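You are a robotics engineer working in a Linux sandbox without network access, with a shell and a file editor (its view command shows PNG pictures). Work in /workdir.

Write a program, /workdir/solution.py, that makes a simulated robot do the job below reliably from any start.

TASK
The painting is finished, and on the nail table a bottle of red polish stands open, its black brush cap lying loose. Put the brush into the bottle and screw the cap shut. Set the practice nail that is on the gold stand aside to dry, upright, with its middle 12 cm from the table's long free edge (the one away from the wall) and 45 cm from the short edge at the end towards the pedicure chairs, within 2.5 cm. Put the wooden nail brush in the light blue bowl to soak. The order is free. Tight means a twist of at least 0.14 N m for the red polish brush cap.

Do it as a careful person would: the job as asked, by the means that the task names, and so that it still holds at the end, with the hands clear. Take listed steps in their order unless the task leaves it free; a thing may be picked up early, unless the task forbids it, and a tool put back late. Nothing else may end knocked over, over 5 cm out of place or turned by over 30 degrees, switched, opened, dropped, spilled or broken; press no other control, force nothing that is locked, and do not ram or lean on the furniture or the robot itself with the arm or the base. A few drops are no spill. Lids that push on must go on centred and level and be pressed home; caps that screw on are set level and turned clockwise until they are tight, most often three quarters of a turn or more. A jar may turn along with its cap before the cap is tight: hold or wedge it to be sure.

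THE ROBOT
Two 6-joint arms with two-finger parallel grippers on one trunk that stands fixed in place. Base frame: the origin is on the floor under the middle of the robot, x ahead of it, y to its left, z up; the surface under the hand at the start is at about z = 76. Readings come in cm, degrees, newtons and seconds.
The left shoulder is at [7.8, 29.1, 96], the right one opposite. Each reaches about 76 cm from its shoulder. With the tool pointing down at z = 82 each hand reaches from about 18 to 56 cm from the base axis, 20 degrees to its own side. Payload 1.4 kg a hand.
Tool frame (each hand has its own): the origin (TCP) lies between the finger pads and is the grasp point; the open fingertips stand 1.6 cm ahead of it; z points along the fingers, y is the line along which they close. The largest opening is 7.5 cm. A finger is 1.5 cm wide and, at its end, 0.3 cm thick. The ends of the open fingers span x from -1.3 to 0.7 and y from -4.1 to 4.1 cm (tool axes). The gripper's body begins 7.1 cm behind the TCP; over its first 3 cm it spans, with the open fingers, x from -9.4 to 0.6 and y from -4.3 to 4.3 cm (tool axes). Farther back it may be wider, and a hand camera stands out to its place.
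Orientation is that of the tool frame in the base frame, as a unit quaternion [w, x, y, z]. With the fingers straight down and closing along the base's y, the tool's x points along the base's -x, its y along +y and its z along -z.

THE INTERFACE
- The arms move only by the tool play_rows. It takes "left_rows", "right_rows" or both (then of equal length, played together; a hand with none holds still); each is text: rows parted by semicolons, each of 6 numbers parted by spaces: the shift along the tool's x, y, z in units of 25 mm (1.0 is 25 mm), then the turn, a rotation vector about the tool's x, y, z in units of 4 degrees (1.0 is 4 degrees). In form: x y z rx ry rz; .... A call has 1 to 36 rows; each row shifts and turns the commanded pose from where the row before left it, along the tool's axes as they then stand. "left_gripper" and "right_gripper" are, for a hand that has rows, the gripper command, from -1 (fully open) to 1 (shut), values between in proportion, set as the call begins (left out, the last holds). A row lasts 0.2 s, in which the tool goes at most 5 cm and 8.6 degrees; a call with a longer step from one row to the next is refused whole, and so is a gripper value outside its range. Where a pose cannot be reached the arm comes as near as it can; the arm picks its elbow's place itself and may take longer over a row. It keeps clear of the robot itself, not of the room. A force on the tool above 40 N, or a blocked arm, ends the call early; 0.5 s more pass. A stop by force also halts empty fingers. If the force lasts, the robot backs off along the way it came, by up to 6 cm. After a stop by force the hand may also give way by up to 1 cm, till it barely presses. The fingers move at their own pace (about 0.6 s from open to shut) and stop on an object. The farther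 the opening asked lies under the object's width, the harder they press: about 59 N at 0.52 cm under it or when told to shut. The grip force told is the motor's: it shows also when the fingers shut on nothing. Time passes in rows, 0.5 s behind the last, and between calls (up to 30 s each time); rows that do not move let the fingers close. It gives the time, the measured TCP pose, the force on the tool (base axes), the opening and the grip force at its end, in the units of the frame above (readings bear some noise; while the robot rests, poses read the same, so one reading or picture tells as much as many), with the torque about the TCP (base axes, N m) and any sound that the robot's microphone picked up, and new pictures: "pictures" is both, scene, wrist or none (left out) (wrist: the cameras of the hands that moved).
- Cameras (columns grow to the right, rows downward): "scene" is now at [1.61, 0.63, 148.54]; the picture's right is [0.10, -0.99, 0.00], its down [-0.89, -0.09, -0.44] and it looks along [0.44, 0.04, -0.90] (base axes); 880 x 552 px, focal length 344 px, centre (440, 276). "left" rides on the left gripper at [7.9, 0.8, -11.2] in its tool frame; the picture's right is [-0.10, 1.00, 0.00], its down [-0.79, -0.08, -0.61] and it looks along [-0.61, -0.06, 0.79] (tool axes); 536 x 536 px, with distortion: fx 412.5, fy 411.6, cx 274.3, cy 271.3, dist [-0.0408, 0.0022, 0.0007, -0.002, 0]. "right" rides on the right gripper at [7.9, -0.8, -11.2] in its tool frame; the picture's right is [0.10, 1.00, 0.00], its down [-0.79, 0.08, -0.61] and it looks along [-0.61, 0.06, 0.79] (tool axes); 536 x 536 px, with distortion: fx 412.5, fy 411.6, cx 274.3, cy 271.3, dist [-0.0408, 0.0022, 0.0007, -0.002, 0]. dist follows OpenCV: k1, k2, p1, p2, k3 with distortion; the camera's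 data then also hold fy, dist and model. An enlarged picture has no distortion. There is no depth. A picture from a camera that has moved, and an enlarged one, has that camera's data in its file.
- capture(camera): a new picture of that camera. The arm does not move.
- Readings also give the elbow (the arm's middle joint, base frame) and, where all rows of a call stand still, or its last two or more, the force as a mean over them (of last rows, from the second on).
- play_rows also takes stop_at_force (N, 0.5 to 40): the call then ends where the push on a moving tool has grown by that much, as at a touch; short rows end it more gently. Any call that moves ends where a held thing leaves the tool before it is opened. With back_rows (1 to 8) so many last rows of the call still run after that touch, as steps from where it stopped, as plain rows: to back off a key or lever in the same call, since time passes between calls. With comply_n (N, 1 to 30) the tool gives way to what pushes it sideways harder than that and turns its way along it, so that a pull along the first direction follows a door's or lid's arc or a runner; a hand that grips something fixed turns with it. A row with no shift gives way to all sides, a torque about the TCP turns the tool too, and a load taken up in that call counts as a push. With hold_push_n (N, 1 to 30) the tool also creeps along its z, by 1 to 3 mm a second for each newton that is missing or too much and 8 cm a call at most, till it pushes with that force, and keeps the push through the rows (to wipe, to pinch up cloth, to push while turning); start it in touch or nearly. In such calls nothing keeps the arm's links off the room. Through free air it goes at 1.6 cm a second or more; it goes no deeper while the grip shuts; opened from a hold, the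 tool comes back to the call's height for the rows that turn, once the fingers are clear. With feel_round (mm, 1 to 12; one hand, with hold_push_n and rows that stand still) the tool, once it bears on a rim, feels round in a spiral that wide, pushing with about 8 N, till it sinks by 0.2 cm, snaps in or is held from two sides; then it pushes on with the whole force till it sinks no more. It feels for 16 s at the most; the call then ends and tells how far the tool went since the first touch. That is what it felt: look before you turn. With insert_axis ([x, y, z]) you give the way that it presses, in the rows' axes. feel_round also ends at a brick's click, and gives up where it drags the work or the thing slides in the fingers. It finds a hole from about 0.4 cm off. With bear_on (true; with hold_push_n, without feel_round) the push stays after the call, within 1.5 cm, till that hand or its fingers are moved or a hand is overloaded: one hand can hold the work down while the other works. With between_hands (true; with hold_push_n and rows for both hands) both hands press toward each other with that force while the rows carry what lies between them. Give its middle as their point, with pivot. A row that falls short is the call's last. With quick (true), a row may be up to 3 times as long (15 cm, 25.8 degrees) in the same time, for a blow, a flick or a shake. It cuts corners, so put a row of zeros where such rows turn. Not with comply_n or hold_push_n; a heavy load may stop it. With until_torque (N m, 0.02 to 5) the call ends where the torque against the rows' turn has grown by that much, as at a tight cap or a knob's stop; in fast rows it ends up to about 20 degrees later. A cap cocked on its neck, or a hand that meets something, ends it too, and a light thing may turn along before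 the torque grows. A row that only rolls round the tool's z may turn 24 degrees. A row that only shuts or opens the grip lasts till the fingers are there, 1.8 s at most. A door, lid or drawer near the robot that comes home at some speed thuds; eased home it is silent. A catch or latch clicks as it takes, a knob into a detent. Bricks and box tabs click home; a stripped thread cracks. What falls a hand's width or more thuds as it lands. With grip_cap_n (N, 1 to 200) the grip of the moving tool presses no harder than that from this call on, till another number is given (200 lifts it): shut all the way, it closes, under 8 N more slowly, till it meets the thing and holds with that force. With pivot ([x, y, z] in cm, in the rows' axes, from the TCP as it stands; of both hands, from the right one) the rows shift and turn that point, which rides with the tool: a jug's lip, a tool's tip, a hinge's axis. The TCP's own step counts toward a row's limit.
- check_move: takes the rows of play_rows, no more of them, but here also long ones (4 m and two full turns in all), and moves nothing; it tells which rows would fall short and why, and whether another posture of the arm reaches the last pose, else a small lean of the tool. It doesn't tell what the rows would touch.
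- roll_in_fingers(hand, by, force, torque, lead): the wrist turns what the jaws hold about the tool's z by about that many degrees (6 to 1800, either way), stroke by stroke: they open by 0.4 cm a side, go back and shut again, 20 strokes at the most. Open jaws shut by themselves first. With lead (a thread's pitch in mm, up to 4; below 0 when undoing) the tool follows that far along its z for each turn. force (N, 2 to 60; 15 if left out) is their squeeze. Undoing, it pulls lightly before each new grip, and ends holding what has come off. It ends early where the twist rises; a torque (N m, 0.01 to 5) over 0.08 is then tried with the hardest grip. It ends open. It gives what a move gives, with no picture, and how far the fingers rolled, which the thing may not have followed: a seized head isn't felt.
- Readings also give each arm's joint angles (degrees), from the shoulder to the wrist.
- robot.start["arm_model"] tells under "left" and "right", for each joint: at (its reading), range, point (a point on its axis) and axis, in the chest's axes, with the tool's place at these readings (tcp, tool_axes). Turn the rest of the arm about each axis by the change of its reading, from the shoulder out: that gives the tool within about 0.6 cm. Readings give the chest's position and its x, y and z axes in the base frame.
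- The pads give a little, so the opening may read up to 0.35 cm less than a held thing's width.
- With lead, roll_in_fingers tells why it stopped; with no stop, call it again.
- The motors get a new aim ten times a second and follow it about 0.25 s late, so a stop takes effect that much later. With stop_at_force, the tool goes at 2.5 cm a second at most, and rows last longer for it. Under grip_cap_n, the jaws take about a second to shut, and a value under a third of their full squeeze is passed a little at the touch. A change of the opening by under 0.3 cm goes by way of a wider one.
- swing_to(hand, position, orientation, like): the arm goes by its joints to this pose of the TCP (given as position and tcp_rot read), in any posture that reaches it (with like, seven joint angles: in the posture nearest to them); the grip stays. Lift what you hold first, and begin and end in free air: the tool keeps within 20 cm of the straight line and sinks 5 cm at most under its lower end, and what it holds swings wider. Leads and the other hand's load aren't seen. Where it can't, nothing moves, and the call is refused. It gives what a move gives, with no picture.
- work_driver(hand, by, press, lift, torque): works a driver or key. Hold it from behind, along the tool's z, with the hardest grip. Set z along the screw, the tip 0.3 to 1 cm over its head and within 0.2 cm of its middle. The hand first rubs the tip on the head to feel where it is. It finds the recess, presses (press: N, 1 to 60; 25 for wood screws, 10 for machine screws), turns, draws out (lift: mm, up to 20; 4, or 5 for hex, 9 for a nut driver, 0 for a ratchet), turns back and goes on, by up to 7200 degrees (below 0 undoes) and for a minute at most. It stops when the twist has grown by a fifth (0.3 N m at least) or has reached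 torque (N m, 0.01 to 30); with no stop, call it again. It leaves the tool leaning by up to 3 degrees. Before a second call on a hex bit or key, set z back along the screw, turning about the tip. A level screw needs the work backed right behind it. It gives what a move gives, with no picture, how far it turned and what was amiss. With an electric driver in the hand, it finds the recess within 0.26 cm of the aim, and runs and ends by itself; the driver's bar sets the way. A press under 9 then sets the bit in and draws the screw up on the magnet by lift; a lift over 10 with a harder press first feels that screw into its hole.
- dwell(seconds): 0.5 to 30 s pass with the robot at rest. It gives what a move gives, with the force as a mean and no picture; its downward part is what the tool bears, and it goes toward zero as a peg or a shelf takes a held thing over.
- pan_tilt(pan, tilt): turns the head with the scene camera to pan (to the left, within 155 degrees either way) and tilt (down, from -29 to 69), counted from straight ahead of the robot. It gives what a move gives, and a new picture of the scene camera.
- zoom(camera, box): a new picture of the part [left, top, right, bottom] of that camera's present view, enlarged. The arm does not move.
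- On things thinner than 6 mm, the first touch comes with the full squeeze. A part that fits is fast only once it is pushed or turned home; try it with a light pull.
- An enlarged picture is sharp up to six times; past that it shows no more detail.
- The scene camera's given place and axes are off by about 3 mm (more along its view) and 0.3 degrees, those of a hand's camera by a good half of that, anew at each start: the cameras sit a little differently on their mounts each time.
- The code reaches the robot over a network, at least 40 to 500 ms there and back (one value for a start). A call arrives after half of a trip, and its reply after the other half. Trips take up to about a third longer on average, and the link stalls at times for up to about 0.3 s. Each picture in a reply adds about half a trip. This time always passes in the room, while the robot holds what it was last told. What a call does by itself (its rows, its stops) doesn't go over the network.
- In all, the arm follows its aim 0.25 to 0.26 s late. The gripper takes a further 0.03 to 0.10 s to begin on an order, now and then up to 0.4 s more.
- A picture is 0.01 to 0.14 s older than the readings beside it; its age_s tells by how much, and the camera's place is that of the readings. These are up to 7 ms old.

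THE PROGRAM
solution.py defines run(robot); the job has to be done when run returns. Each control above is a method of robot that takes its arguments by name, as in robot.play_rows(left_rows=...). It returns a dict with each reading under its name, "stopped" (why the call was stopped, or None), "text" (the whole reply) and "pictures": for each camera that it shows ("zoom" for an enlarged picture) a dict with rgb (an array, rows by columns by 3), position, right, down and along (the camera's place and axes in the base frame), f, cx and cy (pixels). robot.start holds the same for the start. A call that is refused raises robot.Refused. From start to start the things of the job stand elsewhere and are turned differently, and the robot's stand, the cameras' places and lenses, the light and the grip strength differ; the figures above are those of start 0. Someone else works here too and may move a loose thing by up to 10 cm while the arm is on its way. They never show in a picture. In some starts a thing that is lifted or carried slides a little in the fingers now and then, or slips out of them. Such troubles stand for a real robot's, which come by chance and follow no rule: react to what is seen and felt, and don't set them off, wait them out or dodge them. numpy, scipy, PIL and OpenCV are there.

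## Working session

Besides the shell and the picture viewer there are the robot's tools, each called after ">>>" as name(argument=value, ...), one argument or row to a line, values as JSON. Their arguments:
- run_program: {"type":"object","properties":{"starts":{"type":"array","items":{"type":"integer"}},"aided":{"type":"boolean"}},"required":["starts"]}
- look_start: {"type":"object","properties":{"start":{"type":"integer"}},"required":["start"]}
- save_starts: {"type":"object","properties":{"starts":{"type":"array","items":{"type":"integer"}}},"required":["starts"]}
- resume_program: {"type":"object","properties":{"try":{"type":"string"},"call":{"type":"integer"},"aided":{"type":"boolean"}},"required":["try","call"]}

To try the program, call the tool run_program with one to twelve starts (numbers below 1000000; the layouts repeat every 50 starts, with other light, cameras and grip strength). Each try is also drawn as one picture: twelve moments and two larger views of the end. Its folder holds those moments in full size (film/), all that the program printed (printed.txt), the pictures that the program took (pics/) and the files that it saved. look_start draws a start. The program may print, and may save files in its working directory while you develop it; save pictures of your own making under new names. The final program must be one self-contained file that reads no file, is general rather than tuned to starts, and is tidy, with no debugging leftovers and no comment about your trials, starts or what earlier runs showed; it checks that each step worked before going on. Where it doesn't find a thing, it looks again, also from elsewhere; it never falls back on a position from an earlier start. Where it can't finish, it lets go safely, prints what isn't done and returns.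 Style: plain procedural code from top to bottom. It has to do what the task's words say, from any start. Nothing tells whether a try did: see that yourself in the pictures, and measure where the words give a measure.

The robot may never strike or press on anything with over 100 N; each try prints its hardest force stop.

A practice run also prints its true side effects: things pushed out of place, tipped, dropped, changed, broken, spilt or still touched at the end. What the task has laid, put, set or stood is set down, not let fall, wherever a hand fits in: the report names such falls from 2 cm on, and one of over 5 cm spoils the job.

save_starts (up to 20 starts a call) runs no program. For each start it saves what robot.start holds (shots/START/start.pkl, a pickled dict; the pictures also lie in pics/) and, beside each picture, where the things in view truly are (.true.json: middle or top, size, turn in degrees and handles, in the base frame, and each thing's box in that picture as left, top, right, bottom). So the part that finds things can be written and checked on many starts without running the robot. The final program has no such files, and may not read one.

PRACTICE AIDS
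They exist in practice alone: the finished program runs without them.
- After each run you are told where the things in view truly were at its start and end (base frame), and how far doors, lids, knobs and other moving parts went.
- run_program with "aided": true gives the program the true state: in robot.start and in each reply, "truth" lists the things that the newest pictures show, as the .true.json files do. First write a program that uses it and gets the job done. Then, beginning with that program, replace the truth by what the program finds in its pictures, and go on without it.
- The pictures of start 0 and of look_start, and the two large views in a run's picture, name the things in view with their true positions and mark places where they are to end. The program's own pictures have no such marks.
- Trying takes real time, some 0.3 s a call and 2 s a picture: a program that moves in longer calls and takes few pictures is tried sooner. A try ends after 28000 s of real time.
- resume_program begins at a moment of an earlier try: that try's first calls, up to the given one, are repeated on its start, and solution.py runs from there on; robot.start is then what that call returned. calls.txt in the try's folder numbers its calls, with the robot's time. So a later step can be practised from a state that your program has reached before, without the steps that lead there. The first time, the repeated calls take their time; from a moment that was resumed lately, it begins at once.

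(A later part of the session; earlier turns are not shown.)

```bash
cd /workdir && ls -la . src dev runs && cat src/a_head.py
```

```text
.:
total 36
drwxr-xr-x  8 agent agent 4096 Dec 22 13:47 .
drwxr-xr-x 22 root  root  4096 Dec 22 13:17 ..
drwxr-xr-x  2 agent agent 4096 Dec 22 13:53 dev
drwxr-xr-x  2 agent agent 4096 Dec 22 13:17 pics
drwxr-xr-x 23 agent agent 4096 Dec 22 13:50 runs
drwxr-xr-x 42 agent agent 4096 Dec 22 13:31 shots
-rw-r--r--  1 agent agent 4080 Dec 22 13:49 solution.py
drwxr-xr-x  2 agent agent 4096 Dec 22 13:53 src
drwxr-xr-x  3 agent agent 4096 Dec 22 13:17 start0

dev:
total 488
drwxr-xr-x 2 agent agent   4096 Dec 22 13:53 .
drwxr-xr-x 8 agent agent   4096 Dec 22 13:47 ..
-rw-r--r-- 1 agent agent 409687 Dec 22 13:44 calres.pkl
-rw-r--r-- 1 agent agent    640 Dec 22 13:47 exp_common.py
-rw-r--r-- 1 agent agent   2570 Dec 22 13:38 lib0.py
-rw-r--r-- 1 agent agent   4858 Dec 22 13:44 lib1.py
-rw-r--r-- 1 agent agent    265 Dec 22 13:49 load.py
-rw-r--r-- 1 agent agent    742 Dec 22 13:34 mont.py
-rw-r--r-- 1 agent agent   4080 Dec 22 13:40 survey_prog.py
-rw-r--r-- 1 agent agent   1199 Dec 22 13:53 t_see.py
-rw-r--r-- 1 agent agent    601 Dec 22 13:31 tab.py
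-rw-r--r-- 1 agent agent  36448 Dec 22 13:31 tab.txt
-rw-r--r-- 1 agent agent    638 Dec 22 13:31 tab2.py

runs:
total 92
drwxr-xr-x 23 agent agent 4096 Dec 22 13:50 .
drwxr-xr-x  8 agent agent 4096 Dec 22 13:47 ..
drwxr-xr-x  3 agent agent 4096 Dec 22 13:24 002_start1
drwxr-xr-x  4 agent agent 4096 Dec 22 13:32 004_start0
drwxr-xr-x  4 agent agent 4096 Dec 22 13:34 005_start0
drwxr-xr-x  4 agent agent 4096 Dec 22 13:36 006_start0
drwxr-xr-x  4 agent agent 4096 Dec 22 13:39 007_start1
drwxr-xr-x  4 agent agent 4096 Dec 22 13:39 007_start11
drwxr-xr-x  4 agent agent 4096 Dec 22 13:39 007_start19
drwxr-xr-x  4 agent agent 4096 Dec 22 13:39 007_start2
drwxr-xr-x  4 agent agent 4096 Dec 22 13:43 008_start0
drwxr-xr-x  4 agent agent 4096 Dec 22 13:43 008_start3
drwxr-xr-x  4 agent agent 4096 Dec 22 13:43 008_start4
drwxr-xr-x  4 agent agent 4096 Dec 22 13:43 008_start5
drwxr-xr-x  4 agent agent 4096 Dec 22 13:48 009_start28
drwxr-xr-x  4 agent agent 4096 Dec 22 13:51 010_start10
drwxr-xr-x  4 agent agent 4096 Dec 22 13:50 010_start13
drwxr-xr-x  4 agent agent 4096 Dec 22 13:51 010_start20
drwxr-xr-x  4 agent agent 4096 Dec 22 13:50 010_start21
drwxr-xr-x  4 agent agent 4096 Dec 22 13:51 010_start33
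drwxr-xr-x  4 agent agent 4096 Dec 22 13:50 010_start34
drwxr-xr-x  4 agent agent 4096 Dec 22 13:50 010_start39
drwxr-xr-x  4 agent agent 4096 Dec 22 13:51 010_start9

src:
total 52
drwxr-xr-x 2 agent agent  4096 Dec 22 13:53 .
drwxr-xr-x 8 agent agent  4096 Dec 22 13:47 ..
-rw-r--r-- 1 agent agent  8934 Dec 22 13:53 a_head.py
-rw-r--r-- 1 agent agent 10355 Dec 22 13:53 b_hand.py
-rw-r--r-- 1 agent agent 13557 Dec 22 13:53 c_see.py
-rw-r--r-- 1 agent agent   487 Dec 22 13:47 dbg.py
"""Close the red polish, set the gold nail stand aside and put the nail brush to soak."""
import cv2
import numpy as np
from scipy import ndimage
from scipy.optimize import least_squares, minimize
from scipy.spatial.transform import Rotation

# Lengths are in cm and angles in degrees, in the base frame unless said otherwise.
TABLE_Z, TOP_THICKNESS = 76.0, 2.5
UP = np.array([0.0, 0.0, 1.0])
SIDE = {"left": 1, "right": -1}

JOINT_LOW = np.array([-148.0, -88, 2, -88, 2, -118])
JOINT_HIGH = np.array([173.0, 118, 175, 88, 178, 118])
JOINT_STICK = np.array([0.13, 0.55, 0.45, 0.28, 0.28, 0.25])  # how far friction holds a joint back
UPPER_ARM, FOREARM, FOREARM_BEND, WRIST, HAND, CRANK = 26.4, 25.22, 13.76, 7.4, 16.64, 4.41


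# ---------------------------------------------------------------- geometry

def unit(v):
    return v / np.linalg.norm(v, axis=-1, keepdims=True)


def turn(vector):
    """Rotation matrix of a rotation vector."""
    return Rotation.from_rotvec(np.radians(vector)).as_matrix()


def turn_between(first, second):
    """Rotation vector, in the first frame's axes, that leads to the second frame."""
    return np.degrees(Rotation.from_matrix(first.T @ second).as_rotvec())


def heading(angle):
    a = np.radians(angle)
    return np.stack([np.cos(a), np.sin(a), np.zeros_like(a)], -1)


def bearing(v):
    return np.degrees(np.arctan2(v[..., 1], v[..., 0]))


def wrap(angle):
    return (angle + 180) % 360 - 180


def tool_axes(yaw, lean, roll=0.0):
    """Fingers down with the camera behind, then leant to point towards yaw and rolled sideways."""
    yaw, lean, roll = np.broadcast_arrays(yaw, lean, roll)
    angles = np.stack([yaw, roll, 180 - lean], -1).astype(float)
    return Rotation.from_euler("ZXY", angles, degrees=True).as_matrix()


def shoulder(hand):
    return np.array([6.0, 30.0 * SIDE[hand], 96.0])


def forward(hand, joints):
    """TCP, tool axes, and a point and the axis of each joint, as the motors read them."""
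    side, q = SIDE[hand], np.radians(joints)
    out, across = heading(-side * joints[0]), heading(90 - side * joints[0])
    pitches = [q[1], q[1] + q[2] - np.radians(FOREARM_BEND), q[1:4].sum(), q[1:4].sum() + np.pi / 2]
    upper, fore, link, back = [np.sin(a) * out + np.cos(a) * UP for a in pitches]
    points = np.cumsum([shoulder(hand), 2 * out, UPPER_ARM * upper, FOREARM * fore, WRIST * link, 0 * UP], 0)
    z = np.sin(q[4]) * link - side * np.cos(q[4]) * across
    x = np.cos(q[5]) * back - side * np.sin(q[5]) * np.cross(z, back)
    axes = np.array([-side * UP, across, across, across, -side * back, -side * z])
    return points[5] + HAND * z + CRANK * x, np.stack([x, np.cross(z, x), z], 1), points, axes


def inverse(hand, tcp, axes):
    """Joint angles for tool poses, and how many degrees the tightest joint has to spare."""
    side, x, z = SIDE[hand], axes[..., 0], axes[..., 2]
    wrist = tcp - HAND * z - CRANK * x - shoulder(hand)
    azimuth = bearing(wrist)
    out = heading(azimuth)
    pitch = np.arctan2((z * out).sum(-1), z[..., 2]) % (2 * np.pi)
    sway = np.arcsin(np.clip((z * heading(azimuth + 90)).sum(-1), -1, 1))
    ahead = np.hypot(wrist[..., 0], wrist[..., 1]) - 2 - WRIST * np.sin(pitch)
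    above = wrist[..., 2] - WRIST * np.cos(pitch)
    span, a, b = np.hypot(ahead, above), UPPER_ARM, FOREARM
    lift = np.arctan2(ahead, above) - np.arccos(np.clip((a * a + span ** 2 - b * b) / (2 * a * span), -1, 1))
    bend = np.arccos(np.clip((span ** 2 - a * a - b * b) / (2 * a * b), -1, 1))
    elbow = bend + np.radians(FOREARM_BEND)
    back = np.cos(pitch)[..., None] * out - np.sin(pitch)[..., None] * UP
    spin = np.arctan2((np.cross(back, x) * z).sum(-1), (back * x).sum(-1))
    joints = np.degrees(np.stack([-side * np.radians(azimuth), lift, elbow, pitch - lift - elbow,
                                  np.pi / 2 + side * sway, -side * spin], -1))
    spare = np.minimum(joints - JOINT_LOW, JOINT_HIGH - joints).min(-1)
    return joints, np.minimum(spare, 5 * (a + b - span))


# ---------------------------------------------------------------- pictures

def camera_axes(picture):
    return np.stack([picture["right"], picture["down"], picture["along"]], 1)


def project(picture, points):
    local = (np.asarray(points, float) - picture["position"]) @ camera_axes(picture)
    depth = np.maximum(local[..., 2], 1e-3)
    x, y = np.clip(local[..., 0] / depth, -9, 9), np.clip(local[..., 1] / depth, -9, 9)
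    if "dist" in picture:
        k1, k2, p1, p2 = picture["dist"][:4]
        r = np.minimum(x * x + y * y, 2)
        gain = 1 + k1 * r + k2 * r * r
        x, y = (x * gain + 2 * p1 * x * y + p2 * (r + 2 * x * x),
                y * gain + 2 * p2 * x * y + p1 * (r + 2 * y * y))
    return np.stack([picture["cx"] + picture["f"] * x, picture["cy"] + picture.get("fy", picture["f"]) * y], -1)


def sight_lines(picture, pixels):
    lens = np.array([[picture["f"], 0, picture["cx"]], [0, picture.get("fy", picture["f"]), picture["cy"]], [0, 0, 1]])
    flat = cv2.undistortPoints(np.asarray(pixels, float).reshape(-1, 1, 2), lens,
                               np.asarray(picture.get("dist", np.zeros(5)), float)).reshape(-1, 2)
    return unit(np.c_[flat, np.ones(len(flat))] @ camera_axes(picture).T)


def on_table(picture, pixels, height=0.0):
    """Where the pixels' sight lines meet the level at this height over the table."""
    lines = sight_lines(picture, pixels)
    reach = (picture["position"][2] - TABLE_Z - height) / np.maximum(-lines[:, 2], 0.05)
    return picture["position"] + lines * reach[:, None]


def in_frame(picture, pixels, border=1):
    rows, columns = picture["rgb"].shape[:2]
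    return ((pixels > border) & (pixels < np.array([columns, rows]) - 1 - border)).all(-1)


def grid_points(corner, shape, scale):
    rows, columns = np.indices(shape) / scale
    return np.stack([corner[0] + rows, corner[1] + columns, np.full(shape, TABLE_Z)], -1)


def top_view(picture, corner, shape, scale):
    """The picture laid onto the table's level (rows along x, columns along y), and where it covers it."""
    pixels = project(picture, grid_points(corner, shape, scale)).astype(np.float32)
    seen = in_frame(picture, pixels)
    return cv2.remap(picture["rgb"], pixels, None, cv2.INTER_LINEAR) * seen[..., None], seen


def find_spots(picture, farthest):
    """Spots of polish on the table: x, y, size and two colour ratios of each."""
    rows, columns = picture["rgb"].shape[:2]
    lines = sight_lines(picture, [[u, v] for u in np.linspace(0, columns, 5) for v in np.linspace(0, rows, 5)])
    reach = np.minimum((picture["position"][2] - TABLE_Z) / np.maximum(-lines[:, 2], 0.3), farthest)
    cover = (picture["position"] + lines * reach[:, None])[:, :2]
    corner, scale, half = cover.min(0), 10, 11
    view, _ = top_view(picture, corner, tuple((np.ptp(cover, axis=0) * scale).astype(int) + 1), scale)
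    ground = cv2.medianBlur(view, 27).astype(np.float32) + 2
    ratio = (cv2.GaussianBlur(view.astype(np.float32), (0, 0), 0.8) + 2) / ground
    count, labels, stats, middles = cv2.connectedComponentsWithStats((ratio[..., 1] < 0.88).astype(np.uint8))
    offsets = np.mgrid[-half:half + 1, -half:half + 1] / scale
    radii = np.hypot(*offsets)
    spots = []
    for label in range(1, count):
        radius = np.sqrt(stats[label, 4] / np.pi) / scale
        column, row = np.round(middles[label]).astype(int)
        window = np.s_[max(row - half, 0):row + half + 1, max(column - half, 0):column + half + 1]
        own = labels[window] == label
        if not 0.13 < radius < 0.7 or own.shape != radii.shape or own.sum() < 5 or ground[row, column, 1] < 50:
            continue
        dark = 1 - ratio[window][..., 1]
        rim = ratio[window][(radii > radius + 0.2) & (radii < radius + 0.45)]
        weight = np.maximum(dark - 0.3 * dark[own].max(), 1e-6) * own
        weight /= weight.sum()
        colour = 1 - (ratio[window] * weight[..., None]).sum((0, 1))
        narrow, wide = np.linalg.eigvalsh(np.cov(offsets[:, own], aweights=weight[own]))
        if dark[own].max() > 0.18 and wide < 3 * narrow and colour[1] - colour[0] > 0.06 \
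                and np.percentile(abs(rim - 1), 95) < 0.12:
            place = corner + np.array([row, column]) / scale + (offsets * weight).sum((1, 2))
            size = np.sqrt(max(dark[radii < radius + 0.2].sum(), 1)) / scale
            spots.append([*place, size, colour[0] / colour[1], colour[2] / colour[1]])
    return np.array(spots).reshape(-1, 5)


def enlarge(world, camera, picture, point, times):
    """An enlarged picture round a point; the picture tells how that camera stands now."""
    size = np.array(picture["rgb"].shape[1::-1], float)
    half = size / times / 2
    middle = np.clip(project(picture, point), half, size - half)
    box = [int(round(v)) for v in np.r_[middle - half, middle + half]]
    return world["robot"].zoom(camera=camera, box=box)["pictures"]["zoom"]
```

```bash
cd /workdir && cat src/b_hand.py src/dbg.py dev/exp_common.py dev/load.py
```

```text
# ---------------------------------------------------------------- where the hands truly are

def read_joints(world, hand):
    return np.delete(np.array(world["reply"][hand + "_joint angles"], float), 2)


def read_pose(world, hand):
    w, x, y, z = world["reply"][hand + "_tcp_rot"]
    return np.array(world["reply"][hand + "_position"], float), Rotation.from_quat([x, y, z, w]).as_matrix()


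def opening(world, hand):
    return world["reply"][hand + "_grip_width"]


def error_basis(hand, joints):
    """Shift and turn of the tool for a typical amount of each fault that an arm may have.

    The first six faults stand for whatever holds only near the present posture."""
    tcp, axes, points, hinges = forward(hand, joints)

    def mount(frame, pivot, shift, twist):
        lever = np.radians(np.cross(frame.T, tcp - pivot).T)
        return np.block([[frame * shift, lever * twist], [0 * frame, frame * twist]])

    z = axes[:, 2]
    by_joint = np.vstack([np.radians(np.cross(hinges, tcp - points).T), hinges.T])
    loads = [(1, 15, points[1:3].mean(0)), (2, 10, points[2:4].mean(0)), (2, 5, points[3]),
             (3, 4.5, points[4]), (4, 7, points[4] + 7 * z)]
    torque = np.array([sum(newtons * np.cross(UP, at - points[j]) @ hinges[j] / 100
                           for link, newtons, at in loads if link >= j) for j in range(6)])
    return np.hstack([
        mount(np.eye(3), tcp, 0.1, 0.15),
        by_joint * 0.7,
        (by_joint * torque)[:, 1:5] * [0.1, 0.1, 0.5, 0.5],
        (by_joint * np.tanh(torque / 0.05))[:, 3:5] * 0.15,
        mount(np.stack([hinges[4], np.cross(z, hinges[4]), z], 1), points[4] + HAND * z, 0.4, 3.0),
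        mount(np.stack([hinges[4], hinges[3], np.cross(hinges[4], hinges[3])], 1), points[4], 0.8, 2.0),
        mount(axes, tcp, 0.2, 0.3),
        mount(np.eye(3), np.array([45, 0, TABLE_Z]), 0.5, 0.3)])


def pose_error(world, hand, joints):
    return error_basis(hand, joints) @ world[hand]["faults"]


def true_pose(world, hand):
    tcp, axes = read_pose(world, hand)
    error = pose_error(world, hand, read_joints(world, hand))
    return tcp + error[:3], turn(error[3:]) @ axes


def joints_for(world, hand, tcp, axes):
    """The joint readings at which the tool truly has this pose, and what the joints have to spare."""
    joints, spare = inverse(hand, tcp, axes)
    for _ in range(2):
        error = pose_error(world, hand, joints)
        joints, spare = inverse(hand, tcp - error[:3], turn(-error[3:]) @ axes)
    return joints, spare


def displaced(picture, tcp, error):
    """A hand camera's picture with its place corrected by the tool's error."""
    twist = turn(error[3:])
    axes = {name: twist @ picture[name] for name in ("right", "down", "along")}
    return {**picture, **axes, "position": tcp + error[:3] + twist @ (picture["position"] - tcp)}


def match_spots(spots, slopes, spread, known):
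    """The likeliest pairing of spots in a picture with the known ones, and its log-likelihood."""
    unlike = (np.log(spots[:, None, 2] / known[None, :, 2]) / 0.2) ** 2 \
        + (((spots[:, None, 3:] - known[None, :, 3:]) / 0.15) ** 2).sum(-1)

    def rate(shift, doubt):
        blur = slopes @ doubt @ slopes.transpose(0, 2, 1) + np.eye(2) * 0.12 ** 2
        gap = known[None, :, :2] - (spots[:, :2] + slopes @ shift)[:, None]
        far = np.einsum("nmi,nij,nmj->nm", gap, np.linalg.inv(blur), gap)
        return 4.4 - 0.5 * (far + unlike + np.log(np.linalg.det(blur))[:, None]), blur, gap

    first = rate(np.zeros(6), spread)[0]
    best = (0.0, [], np.zeros(6))
    for seed in np.argsort(-first.ravel())[:20]:
        shift, doubt, pairs, total = np.zeros(6), spread, [], 0.0
        while True:
            gain, blur, gap = rate(shift, doubt)
            for i, j in pairs:
                gain[i], gain[:, j] = -1, -1
            i, j = np.unravel_index(gain.argmax() if pairs else seed, gain.shape)
            if gain[i, j] < (0 if pairs else -12):
                break
            blend = doubt @ slopes[i].T @ np.linalg.inv(blur[i])
            shift, doubt = shift + blend @ gap[i, j], doubt - blend @ slopes[i] @ doubt
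            pairs, total = pairs + [(i, j)], total + gain[i, j]
        if total > best[0]:
            best = (total, pairs, shift)
    return best


def hand_look(world, hand):
    """Take a picture with a hand's camera and learn the arm's faults from the spots in it."""
    arm = world[hand]
    picture = world["robot"].capture(camera=hand)["pictures"][hand]
    tcp, _ = read_pose(world, hand)
    basis = error_basis(hand, read_joints(world, hand))
    error, spread = basis @ arm["faults"], basis @ arm["doubt"] @ basis.T
    guess = displaced(picture, tcp, error)
    spots = find_spots(guess, 55)
    if len(spots) < 2 or len(world["spots"]) < 2:
        return {**guess, "spots": 0}
    pixels = project(guess, np.c_[spots[:, :2], np.full(len(spots), TABLE_Z)])

    def places(shift):
        return on_table(displaced(picture, tcp, error + shift), pixels)[:, :2]

    slopes = np.stack([(places(0.1 * step) - spots[:, :2]) / 0.1 for step in np.eye(6)], -1)
    likelihood, pairs, shift = match_spots(spots, slopes, 2 * spread, world["spots"])
    if likelihood < 8:
        return {**guess, "spots": 0}
    seen, known = np.array(pairs).T
    stiffness = np.linalg.inv(spread)
    root = np.linalg.cholesky(stiffness).T
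    fit = least_squares(lambda s: np.r_[(places(s)[seen] - world["spots"][known, :2]).ravel() / 0.04, root @ s],
                        shift, loss="soft_l1", f_scale=2)
    blend = arm["doubt"] @ basis.T @ stiffness
    left = np.linalg.inv(fit.jac[:-6].T @ fit.jac[:-6] + stiffness)
    arm["faults"] = arm["faults"] + blend @ fit.x
    arm["doubt"] = arm["doubt"] - blend @ (spread - left) @ blend.T
    note("look", hand, len(spots), len(pairs), likelihood, fit.x, error + fit.x)  # DEBUG
    return {**displaced(picture, tcp, error + fit.x), "spots": len(pairs)}


# ---------------------------------------------------------------- moving

def take_reply(world, hand, reply):
    """Keep a reply's readings; what was learnt for the last posture fades as the arm leaves it."""
    arm, before = world[hand], read_joints(world, hand)
    world["reply"] = reply
    keep = np.ones(len(arm["faults"]))
    keep[:6] = 0.95 * np.exp(-abs(read_joints(world, hand) - before).max() / 40)
    arm["faults"] = keep * arm["faults"]
    arm["doubt"] = arm["doubt"] * np.outer(keep, keep) + np.diag(1 - keep ** 2)


def play(world, hand, aims, **options):
    """Send the motors through these joint angles; tells whether the call ran to its end."""
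    arm = world[hand]
    tcp, axes = forward(hand, arm["aim"])[:2]
    rows = []
    for aim in aims:
        new_tcp, new_axes = forward(hand, aim)[:2]
        shift, twist = new_tcp - tcp, turn_between(axes, new_axes)
        parts = int(max(np.linalg.norm(shift) / 4.8, np.linalg.norm(twist) / 8.3)) + 1
        for part in range(parts):
            row = np.r_[(axes @ turn(twist * part / parts)).T @ shift / 2.5, twist / 4] / parts
            rows.append(" ".join("%.5f" % value for value in row))
        tcp, axes = new_tcp, new_axes
    for first in range(0, len(rows), 36):
        reply = world["robot"].play_rows(**{hand + "_rows": ";".join(rows[first:first + 36])}, **options)
        take_reply(world, hand, reply)
        if reply["stopped"] or "out of reach" in reply["text"]:
            note("STOP", hand, reply["stopped"], [l for l in reply["text"].split("\n") if "reach" in l])  # DEBUG
            arm["aim"], arm["drag"] = read_joints(world, hand), np.zeros(6)
            return False
    arm["aim"] = np.array(aims[-1])
    return True


def drive(world, hand, path, **options):
    """Lead the joints along a path of readings, aiming ahead by what friction and weight hold them back."""
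    arm, joints = world[hand], read_joints(world, hand)
    sag = arm["aim"] - joints - JOINT_STICK * arm["drag"]
    aims = []
    for goal in path:
        arm["drag"] = np.clip(arm["drag"] + (goal - joints) / 0.15, -1, 1)
        aim = np.clip(goal + sag + JOINT_STICK * arm["drag"], JOINT_LOW + 0.3, JOINT_HIGH - 0.3)
        aims.append(aim)
        joints = goal
    return play(world, hand, aims, **options)


def line(start, end, step):
    """Poses along the straight way between two poses, step cm or twice as many degrees apart."""
    twist = turn_between(start[1], end[1])
    count = int(max(np.linalg.norm(end[0] - start[0]), np.linalg.norm(twist) / 2) / step) + 1
    return [(start[0] + t * (end[0] - start[0]), start[1] @ turn(t * twist)) for t in np.arange(1, count + 1) / count]


def follow(world, hand, poses, **options):
    return drive(world, hand, [joints_for(world, hand, *pose)[0] for pose in poses], **options)


def move(world, hand, tcp, axes, step=1.5, **options):
    return follow(world, hand, line(true_pose(world, hand), (tcp, axes), step), **options)


def settle(world, hand, tcp, axes, within=0.15):
    """Correct the tool until it truly stands at the pose."""
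    for _ in range(5):
        now, now_axes = true_pose(world, hand)
        note("  settle", now - tcp, turn_between(axes, now_axes), level=2)  # DEBUG
        if np.linalg.norm(now - tcp) < within and np.linalg.norm(turn_between(now_axes, axes)) < 1:
            break
        move(world, hand, tcp, axes)


def set_fingers(world, hand, width, force=200):
    command = float(np.clip(1 - 2 * width / 7.5, -1, 1))
    play(world, hand, [world[hand]["aim"]] * 3, grip_cap_n=force, **{hand + "_gripper": command})
    return opening(world, hand)


def swing(world, hand, joints):
    tcp, axes = forward(hand, joints)[:2]
    x, y, z, w = Rotation.from_matrix(axes).as_quat().tolist()
    reply = world["robot"].swing_to(hand=hand, position=tcp.tolist(), orientation=[w, x, y, z],
                                    like=np.insert(joints, 2, 0).tolist())
    take_reply(world, hand, reply)
    world[hand].update(aim=np.array(joints), drag=np.zeros(6))


def new_world(robot):
    world = {"robot": robot, "reply": robot.start, "spots": np.zeros((0, 5)), "tints": {}, "table": None}
    for hand in SIDE:
        joints = read_joints(world, hand)
        count = error_basis(hand, joints).shape[1]
        world[hand] = {"aim": joints, "drag": np.zeros(6), "faults": np.zeros(count), "doubt": np.eye(count)}
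    return world


import pickle, time
LEVEL = 2
def _f(a):
    if isinstance(a, np.ndarray): return np.array2string(a, precision=2, suppress_small=True, max_line_width=300, separator=' ').replace('  ', ' ').replace('  ', ' ')
    if isinstance(a, (float, np.floating)): return '%.2f' % a
    return str(a)
def note(*a, level=1):
    if level <= LEVEL:
        with open('log.txt', 'a') as f: f.write(' '.join(_f(x) for x in a) + '\n')
def keep(name, obj):
    pickle.dump(obj, open(name + '.pkl', 'wb'))

def park0(world,hand):
    s=SIDE[hand]
    swing(world,hand,inverse(hand,np.array([6,55*s,102.]),tool_axes(90*s,5))[0])
def quick_survey(world):
    robot=world['robot']
    for h in SIDE: park0(world,h)
    r=robot.pan_tilt(pan=-5,tilt=55); world['reply']=r; sc=world['scene']=r['pictures']['scene']
    for x in(42,70):
        for y in(-25,15):
            z=enlarge(world,'scene',sc,[x,y,76],1100/sc['f'])
            for s in find_spots(z,130):
                if not len(world['spots']) or np.linalg.norm(world['spots'][:,:2]-s[:2],axis=1).min()>.4: world['spots']=np.vstack([world['spots'],s])
    note('spots',len(world['spots']))
import glob
for _f_ in ['src/a_head.py','src/dbg.py']+sorted(glob.glob('src/[b-z]_*.py')): exec(compile(open(_f_).read(),_f_,'exec'))
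np.set_printoptions(linewidth=200,suppress=True,precision=2)
def note(*a,level=1):
    if level<=LEVEL: print(*[_f(x) for x in a])
```

```bash
cd /workdir && cat src/c_see.py dev/t_see.py dev/mont.py
```

```text
# ---------------------------------------------------------------- shapes and colours of the things

def rings(*profile):
    """Points of a solid of revolution about z, from (radius, height) pairs."""
    return np.vstack([radius * heading(np.arange(0.0, 360, 10)) + height * UP for radius, height in profile])


def rounded_block(length, width, *profile):
    """Points of a block with rounded corners, from (inset, height) pairs."""
    corner = rings(*[(1.25 - inset, height) for inset, height in profile])[::3]
    return np.vstack([corner + [a * (length / 2 - 1.25), b * (width / 2 - 1.25), 0] for a in (-1, 1) for b in (-1, 1)])


NECK_TOP, CAP_LENGTH, STEM_LENGTH, CAP_RADIUS, CAP_SLANT = 4.85, 3.65, 3.1, 1.1, 5.0
# Convex parts with their colours. A thing's origin is under its middle; the cap's is in its opening.
PARTS = {
    "bottle": [("red", rings((1.5, 0.3), (1.52, 2.15))), ("dark", rings((0.75, NECK_TOP)))],
    "cap": [("black", rings((CAP_RADIUS, 0), (CAP_RADIUS, 1.15), (0.86, 3.5), (0.72, CAP_LENGTH))),
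            ("red", rings((0.14, 0), (0.19, -2.5), (0.15, -STEM_LENGTH)))],
    "stand": [("gold", rings((1.88, 0), (1.9, 0.45), (1.75, 0.6)))],
    "brush": [("wood", rounded_block(9.5, 3.6, (0.2, 1.4), (0, 1.8), (0, 2.9), (0.45, 3.4)))],
    "bowl": [("blue", rings((6.95, 5.5)))],
    "pink bottle": [("pink", rings((1.5, 0.3), (1.52, 2.15)))],
    "coral bottle": [("coral", rings((1.5, 0.3), (1.52, 2.15)))],
}
# Convex solids that hold each thing whole, for keeping clear of it.
BOTTLE_BODY = rings((1.72, 0), (1.72, 3.2))
SHUT_BOTTLE = [BOTTLE_BODY, rings((1.1, 3.2), (1.1, 7.7))]
SOLIDS = {
    "bottle": [BOTTLE_BODY, rings((0.8, 3.2), (0.8, NECK_TOP))],
    "cap": [points for _, points in PARTS["cap"]],
    "stand": [rings((1.9, 0), (1.9, 0.6)), rings((1.2, 0.6), (1.2, 2.7))],
    "brush": [rounded_block(9.5, 3.6, (0, 0), (0, 3.4))],
    "bowl": [rings((3.5, 0), (6.3, 2.5), (7.0, 5.6))],
    "pink bottle": SHUT_BOTTLE,
    "coral bottle": SHUT_BOTTLE,
}


def placed(points, pose):
    return pose[0] + points @ pose[1].T


def resting_pose(name, x, y, yaw=0.0):
    """The pose of a thing at rest on the table; the cap lies with its brush towards yaw."""
    if name == "cap":
        return np.array([x, y, TABLE_Z + 1.19]), turn(yaw * UP) @ turn([0, -90 - CAP_SLANT, 0])
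    return np.array([x, y, TABLE_Z]), turn(yaw * UP)


def log_colours(picture):
    """Red and blue against green, and brightness, as logarithms."""
    level = np.log(cv2.GaussianBlur(picture["rgb"].astype(np.float32), (0, 0), 0.8) + 8)
    return np.stack([level[..., 0] - level[..., 1], level[..., 2] - level[..., 1], level.max(2)], -1)


def common_tint(colours, start=None):
    """The colour that most of the brighter ones among these share, or the like one nearest to start."""
    colours = colours[colours[:, 2] >= np.percentile(colours[:, 2], 95) - 0.5]
    if start is None:
        counts, reds, blues = np.histogram2d(colours[:, 0], colours[:, 1], 50, [[-0.4, 0.6], [-0.7, 0.3]])
        i, j = np.unravel_index(ndimage.uniform_filter(counts, 3).argmax(), counts.shape)
        start = [reds[i] + 0.01, blues[j] + 0.01]
    tint = np.r_[start[:2], np.median(colours[:, 2])]
    for _ in range(2):
        near = np.linalg.norm(colours[:, :2] - tint[:2], axis=1) < 0.04
        if near.sum() > 30:
            tint = np.median(colours[near], 0)
    return tint


def tinted(world, camera, picture):
    """The picture with its colours told against the table top's, which takes out light and colour cast."""
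    colours = log_colours(picture)
    if camera not in world["tints"]:
        rows, columns = np.indices(colours.shape[:2])[:, ::6, ::6].reshape(2, -1)
        ground = on_table(picture, np.c_[columns, rows])
        near = np.hypot(*ground[:, :2].T) < 80 if world["table"] is None else table_margin(world, ground) > 0
        world["tints"][camera] = common_tint(colours[rows[near], columns[near]])
    return {**picture, "colours": colours - common_tint(colours[::4, ::4].reshape(-1, 3), world["tints"][camera])}


def paint(picture, colour):
    """How surely each pixel has this colour: above zero inside, below zero outside."""
    if colour not in picture:
        red, blue, light = np.moveaxis(picture["colours"], 2, 0)
        tests = {
            "table": lambda: [0.045 - abs(red), 0.05 - abs(blue + 0.01), (light + 0.65) / 3],
            "towel": lambda: [red - 0.01, 0.14 - red, -0.04 - blue, (light + 0.65) / 3],
            "red": lambda: [red - 0.33, 2 * (blue - 0.04 * red), 2 * (0.46 * red - blue)],
            "pink": lambda: [red - 0.25, 2 * (blue - 0.48 * red)],
            "coral": lambda: [red - 0.36, 2 * (0.02 * red - blue), 2 * (blue + 0.4 * red)],
            "gold": lambda: [-0.24 - blue, -2 * red - blue, 4 * (red - 0.06)],
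            "wood": lambda: [2 * (red - 0.09), -0.6 * red - blue, blue + 1.9 * red, 0.36 - red],
            "blue": lambda: [2 * (-0.08 - red), red + 0.32, blue - 0.02, 0.3 - blue, (light + 0.7) / 3],
            "dark": lambda: [0.55 - np.exp(light), 0.5 - red],
            "black": lambda: [0.5 - np.exp(light), 0.3 - abs(red), blue + 0.2],
        }
        picture[colour] = np.min(tests[colour](), 0).astype(np.float32)
    return picture[colour]


def sample(image, pixels):
    return cv2.remap(image, pixels.astype(np.float32), None, cv2.INTER_LINEAR, borderMode=cv2.BORDER_REPLICATE)


def outline_edges(picture, colour, points, reach):
    """Probe round a convex part's outline for the edge of its colour, within reach cm.

    Gives the probes as blends of the points, their outward directions in cm per pixel,
    the pixels of the edge, and at which probes it was found."""
    pixels = project(picture, points)
    hull = cv2.convexHull(pixels.astype(np.float32), returnPoints=False)[:, 0]
    sides = pixels[np.roll(hull, -1)] - pixels[hull]
    run = np.r_[0, np.cumsum(np.linalg.norm(sides, axis=1))]
    index, share = np.divmod(np.interp((np.arange(64) + 0.5) / 64 * run[-1], run, np.arange(len(run))), 1)
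    index = index.astype(int) % len(hull)
    blends = np.zeros((64, len(points)))
    blends[np.arange(64), hull[index]] = 1 - share
    blends[np.arange(64), np.roll(hull, -1)[index]] += share
    outward = unit(sides[index][:, ::-1] * [1, -1] + 1e-9)
    scale = picture["f"] / max((points.mean(0) - picture["position"]) @ picture["along"], 1.0)
    steps = np.linspace(-1, 1, 41) * max(reach * scale, 2.5)
    probes = blends @ pixels
    values = sample(paint(picture, colour), probes[:, None] + steps[:, None] * outward[:, None])
    crossing = (values[:, :-1] > 0) & (values[:, 1:] <= 0)
    at = steps[:-1] + (steps[1] - steps[0]) * values[:, :-1] / np.maximum(values[:, :-1] - values[:, 1:], 1e-6)
    at = np.where(crossing, at, 1e4)
    nearest = at[np.arange(64), abs(at).argmin(1)]
    return blends, outward / scale, probes + nearest[:, None] * outward, crossing.any(1) & in_frame(picture, probes)


def fit_outline(pictures, parts, pose_of, start, leeway, reaches=(1.0, 0.6, 0.3, 0.2, 0.15)):
    """Adjust the numbers of a pose until the parts' outlines lie on the pictures' colour edges.

    Gives the numbers, and for each picture and part the share of its outline that was found."""
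    start = np.array(start, float)
    numbers = start.copy()
    for reach in reaches:
        probes = [(picture, points, outline_edges(picture, colour, placed(points, pose_of(numbers)), reach))
                  for picture in pictures for colour, points in parts]

        def misses(trial):
            pose = pose_of(trial)
            return [((project(picture, blends[found] @ placed(points, pose)) - edge[found]) * outward[found]).sum(1)
                    for picture, points, (blends, outward, edge, found) in probes]

        miss = np.concatenate(misses(numbers))
        slopes = np.stack([(np.concatenate(misses(numbers + 0.02 * step)) - miss) / 0.02
                           for step in np.eye(len(numbers))], 1)
        prior = np.diag((0.15 / np.array(leeway, float)) ** 2)
        change = np.zeros(len(numbers))
        for _ in range(5):
            weighted = slopes.T / (1 + ((miss + slopes @ change) / (0.25 * reach)) ** 2)
            change = np.linalg.solve(weighted @ slopes + prior, prior @ (start - numbers) - weighted @ miss)
        numbers = numbers + change
    shares = [(abs(miss) < 0.8 * reaches[-1]).sum() / 64 for miss in misses(numbers)]
    return numbers, np.reshape(shares, (len(pictures), len(parts)))


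def silhouette(picture, solids, grow=0.0):
    mask = np.zeros(picture["rgb"].shape[:2], np.uint8)
    for points in solids:
        depths = (points - picture["position"]) @ picture["along"]
        if depths.min() > 1:
            hull = cv2.convexHull(np.round(project(picture, points)).astype(np.int32))
            cv2.fillConvexPoly(mask, hull, 1)
            cv2.polylines(mask, [hull], True, 1, 1 + int(2 * grow * picture["f"] / depths.mean()))
    return mask > 0


def fit_resting(picture, name, place):
    """Fit a thing that rests near a place (x, y, yaw); gives the place and how well it fits, from 0 to 1."""
    parts = PARTS[name]
    size = 2.0 if name == "bowl" else 1.3 if name == "brush" else 1.0
    place, shares = fit_outline([picture], parts, lambda numbers: resting_pose(name, *numbers), place, [3, 3, 40],
                                size * np.array([1.5, 1.0, 0.6, 0.3, 0.2, 0.15]))
    inside = silhouette(picture, [placed(parts[0][1], resting_pose(name, *place))])
    filled = (paint(picture, parts[0][0])[inside] > 0).mean() if inside.any() else 0.0
    return place, (shares.min() if name == "cap" else shares[0, 0]) * min(1.0, filled / 0.5)


def blobs(picture, colour, height, least, most):
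    """Patches of a colour whose areas lie between these bounds, each as points at this height."""
    count, labels, stats, _ = cv2.connectedComponentsWithStats((paint(picture, colour) > 0).astype(np.uint8))
    found = []
    for label in 1 + np.flatnonzero(stats[1:, 4] > 12):
        left, top, width, rows, area = stats[label]
        pixels = np.argwhere(labels[top:top + rows, left:left + width] == label)[::1 + area // 400, ::-1]
        points = on_table(picture, pixels + [left, top], height)
        if least < area * ((points.mean(0) - picture["position"]) @ picture["along"] / picture["f"]) ** 2 < most:
            found.append(points)
    return found


def first_guesses(picture, name):
    if name == "cap":
        stems = [stem.mean(0) for stem in blobs(picture, "red", 1.3, 0.25, 14)]
        bodies = [body.mean(0) for body in blobs(picture, "black", 1.1, 3, 22)]
        return [[*(body + 1.75 * unit(stem - body))[:2], bearing(stem - body)]
                for body in bodies for stem in stems if 2 < np.linalg.norm(stem - body) < 7]
    height, least, most = {"stand": (0.4, 1.5, 16), "brush": (2.6, 10, 55), "bowl": (5.5, 25, 260)}.get(name, (1.3, 2.5, 16))
    guesses = []
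    for points in blobs(picture, PARTS[name][0][0], height, least, most):
        along = np.linalg.eigh(np.cov(points[:, :2].T))[1][:, 1]
        guesses.append([*points.mean(0)[:2], bearing(along) if name == "brush" else 0.0])
    return guesses


def find_thing(world, pictures, name):
    """The place (x, y, yaw) where a thing fits best in these pictures and how well, or None and 0."""
    fits = [fit_resting(picture, name, guess) for picture in pictures for guess in first_guesses(picture, name)
            if table_margin(world, np.array(guess)) > -1 and np.hypot(*guess[:2]) < 90]
    return max(fits, key=lambda fit: fit[1], default=(None, 0.0))


# ---------------------------------------------------------------- the table

def table_margin(world, points):
    """How far inside the table's edges points lie."""
    table = world["table"]
    local = (points[..., :2] - table["corner"]) @ table["axes"]
    return np.minimum(local, table["size"] - local).min(-1)


def fit_table(pictures):
    """The table top as a corner, two axes and a size.

    The corner joins the free long edge and the short edge towards the pedicure chairs, which is the
    left one for someone who faces the wall. The axes run from it to the wall and along the free edge."""
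    corner, shape, scale = np.array([-50.0, -160.0]), (600, 960), 3
    top = np.zeros(shape, bool)
    for picture in pictures:
        pixels = project(picture, grid_points(corner, shape, scale))
        top |= in_frame(picture, pixels) & (sample(paint(picture, "table"), pixels) > 0)
    labels, count = ndimage.label(ndimage.binary_opening(top, iterations=2))
    if not count:
        return None
    top = labels == 1 + np.bincount(labels.ravel())[1:].argmax()
    points = corner + np.argwhere(top & ~ndimage.binary_erosion(top)) / scale
    box = cv2.boxPoints(cv2.minAreaRect(points.astype(np.float32)))
    inward = unit(min(box[1] - box[0], box[2] - box[1], key=np.linalg.norm))
    inward = inward * np.sign(inward @ box.mean(0))
    for band in (4.0, 1.5, 1.0):
        depth = points @ inward
        edge = points[depth < np.percentile(depth, 1) + band]
        across = np.linalg.eigh(np.cov(edge.T))[1][:, 0]
        inward = across * np.sign(across @ inward)
    axes = np.array([inward, [inward[1], -inward[0]]]).T
    local = points @ axes
    eye = pictures[0]["position"]
    front = np.median(edge @ inward)
    front += (front - eye[:2] @ inward) * TOP_THICKNESS / (eye[2] - TABLE_Z)  # the edge's face shows below it
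    start = np.array([front, np.sort(local[:, 1])[15]])
    return {"corner": axes @ start, "axes": axes, "size": local.max(0) - start}


exec(open('dev/load.py').read())
NM={'bottle':'red polish','cap':'red polish brush cap','stand':'practice nail on the gold stand','brush':'nail brush','bowl':'soak bowl'}
for f in sorted(glob.glob('runs/*/survey.pkl')):
    S=pickle.load(open(f,'rb')); T=S['T']; Rt=turn([0,0,T['nail table']['yaw']]); c0=np.array(T['nail table']['top'])
    w={'tints':{},'table':None}; t0=time.time()
    wide=[tinted(w,'scene',r['pictures']['scene']) for r in [S['first'],S['work']]+S['wide']]
    tb=w['table']=fit_table(wide)
    goal=tb['corner']+tb['axes']@[12,45]
    o=[f.split('/')[1][9:],goal-(c0+Rt@[-25.5,27.5,0])[:2],tb['size'].round()]
    tiles=[tinted(w,'scene',t['pictures']['zoom']) for t in S['tiles']]
    for n in PARTS:
        pl,sc=find_thing(w,tiles,n)
        if pl is None: o+=['|',n,'NONE']; continue
        tr=np.array(T[NM[n]]['centre']) if n in NM else c0+Rt@{'pink bottle':[-5.5,7.5,0],'coral bottle':[.5,.5,0]}[n]
        if n=='cap': tr=tr+Rt@[0,.28,0]
        o+=['|',n[:4],(pl[:2]-tr[:2]).round(1),sc]
        if n=='cap': o.append('%.0f'%(pl[2]-90-T[NM[n]]['yaw']))
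        if n=='brush': o.append('%.0f'%((pl[2]-T[NM[n]]['yaw']+90)%180-90))
    note(*o)
print(time.time()-t0)
import sys,cv2,numpy as np
# mont.py out cols scale files...
out,cols,sc=sys.argv[1],int(sys.argv[2]),float(sys.argv[3])
ims=[]
for f in sys.argv[4:]:
    crop=None
    if ':' in f: f,c=f.split(':'); crop=[int(x) for x in c.split(',')]
    im=cv2.imread(f)
    if crop: im=im[crop[1]:crop[3],crop[0]:crop[2]]
    im=cv2.resize(im,None,fx=sc,fy=sc,interpolation=cv2.INTER_AREA if sc<1 else cv2.INTER_CUBIC)
    cv2.putText(im,f.split('/')[-1][:-4],(3,12),0,0.4,(0,255,0),1)
    ims.append(im)
h=max(i.shape[0] for i in ims); w=max(i.shape[1] for i in ims)
rows=(len(ims)+cols-1)//cols
M=np.zeros((rows*h,cols*w,3),np.uint8)
for k,i in enumerate(ims): M[(k//cols)*h:(k//cols)*h+i.shape[0],(k%cols)*w:(k%cols)*w+i.shape[1]]=i
cv2.imwrite(out,M)
```

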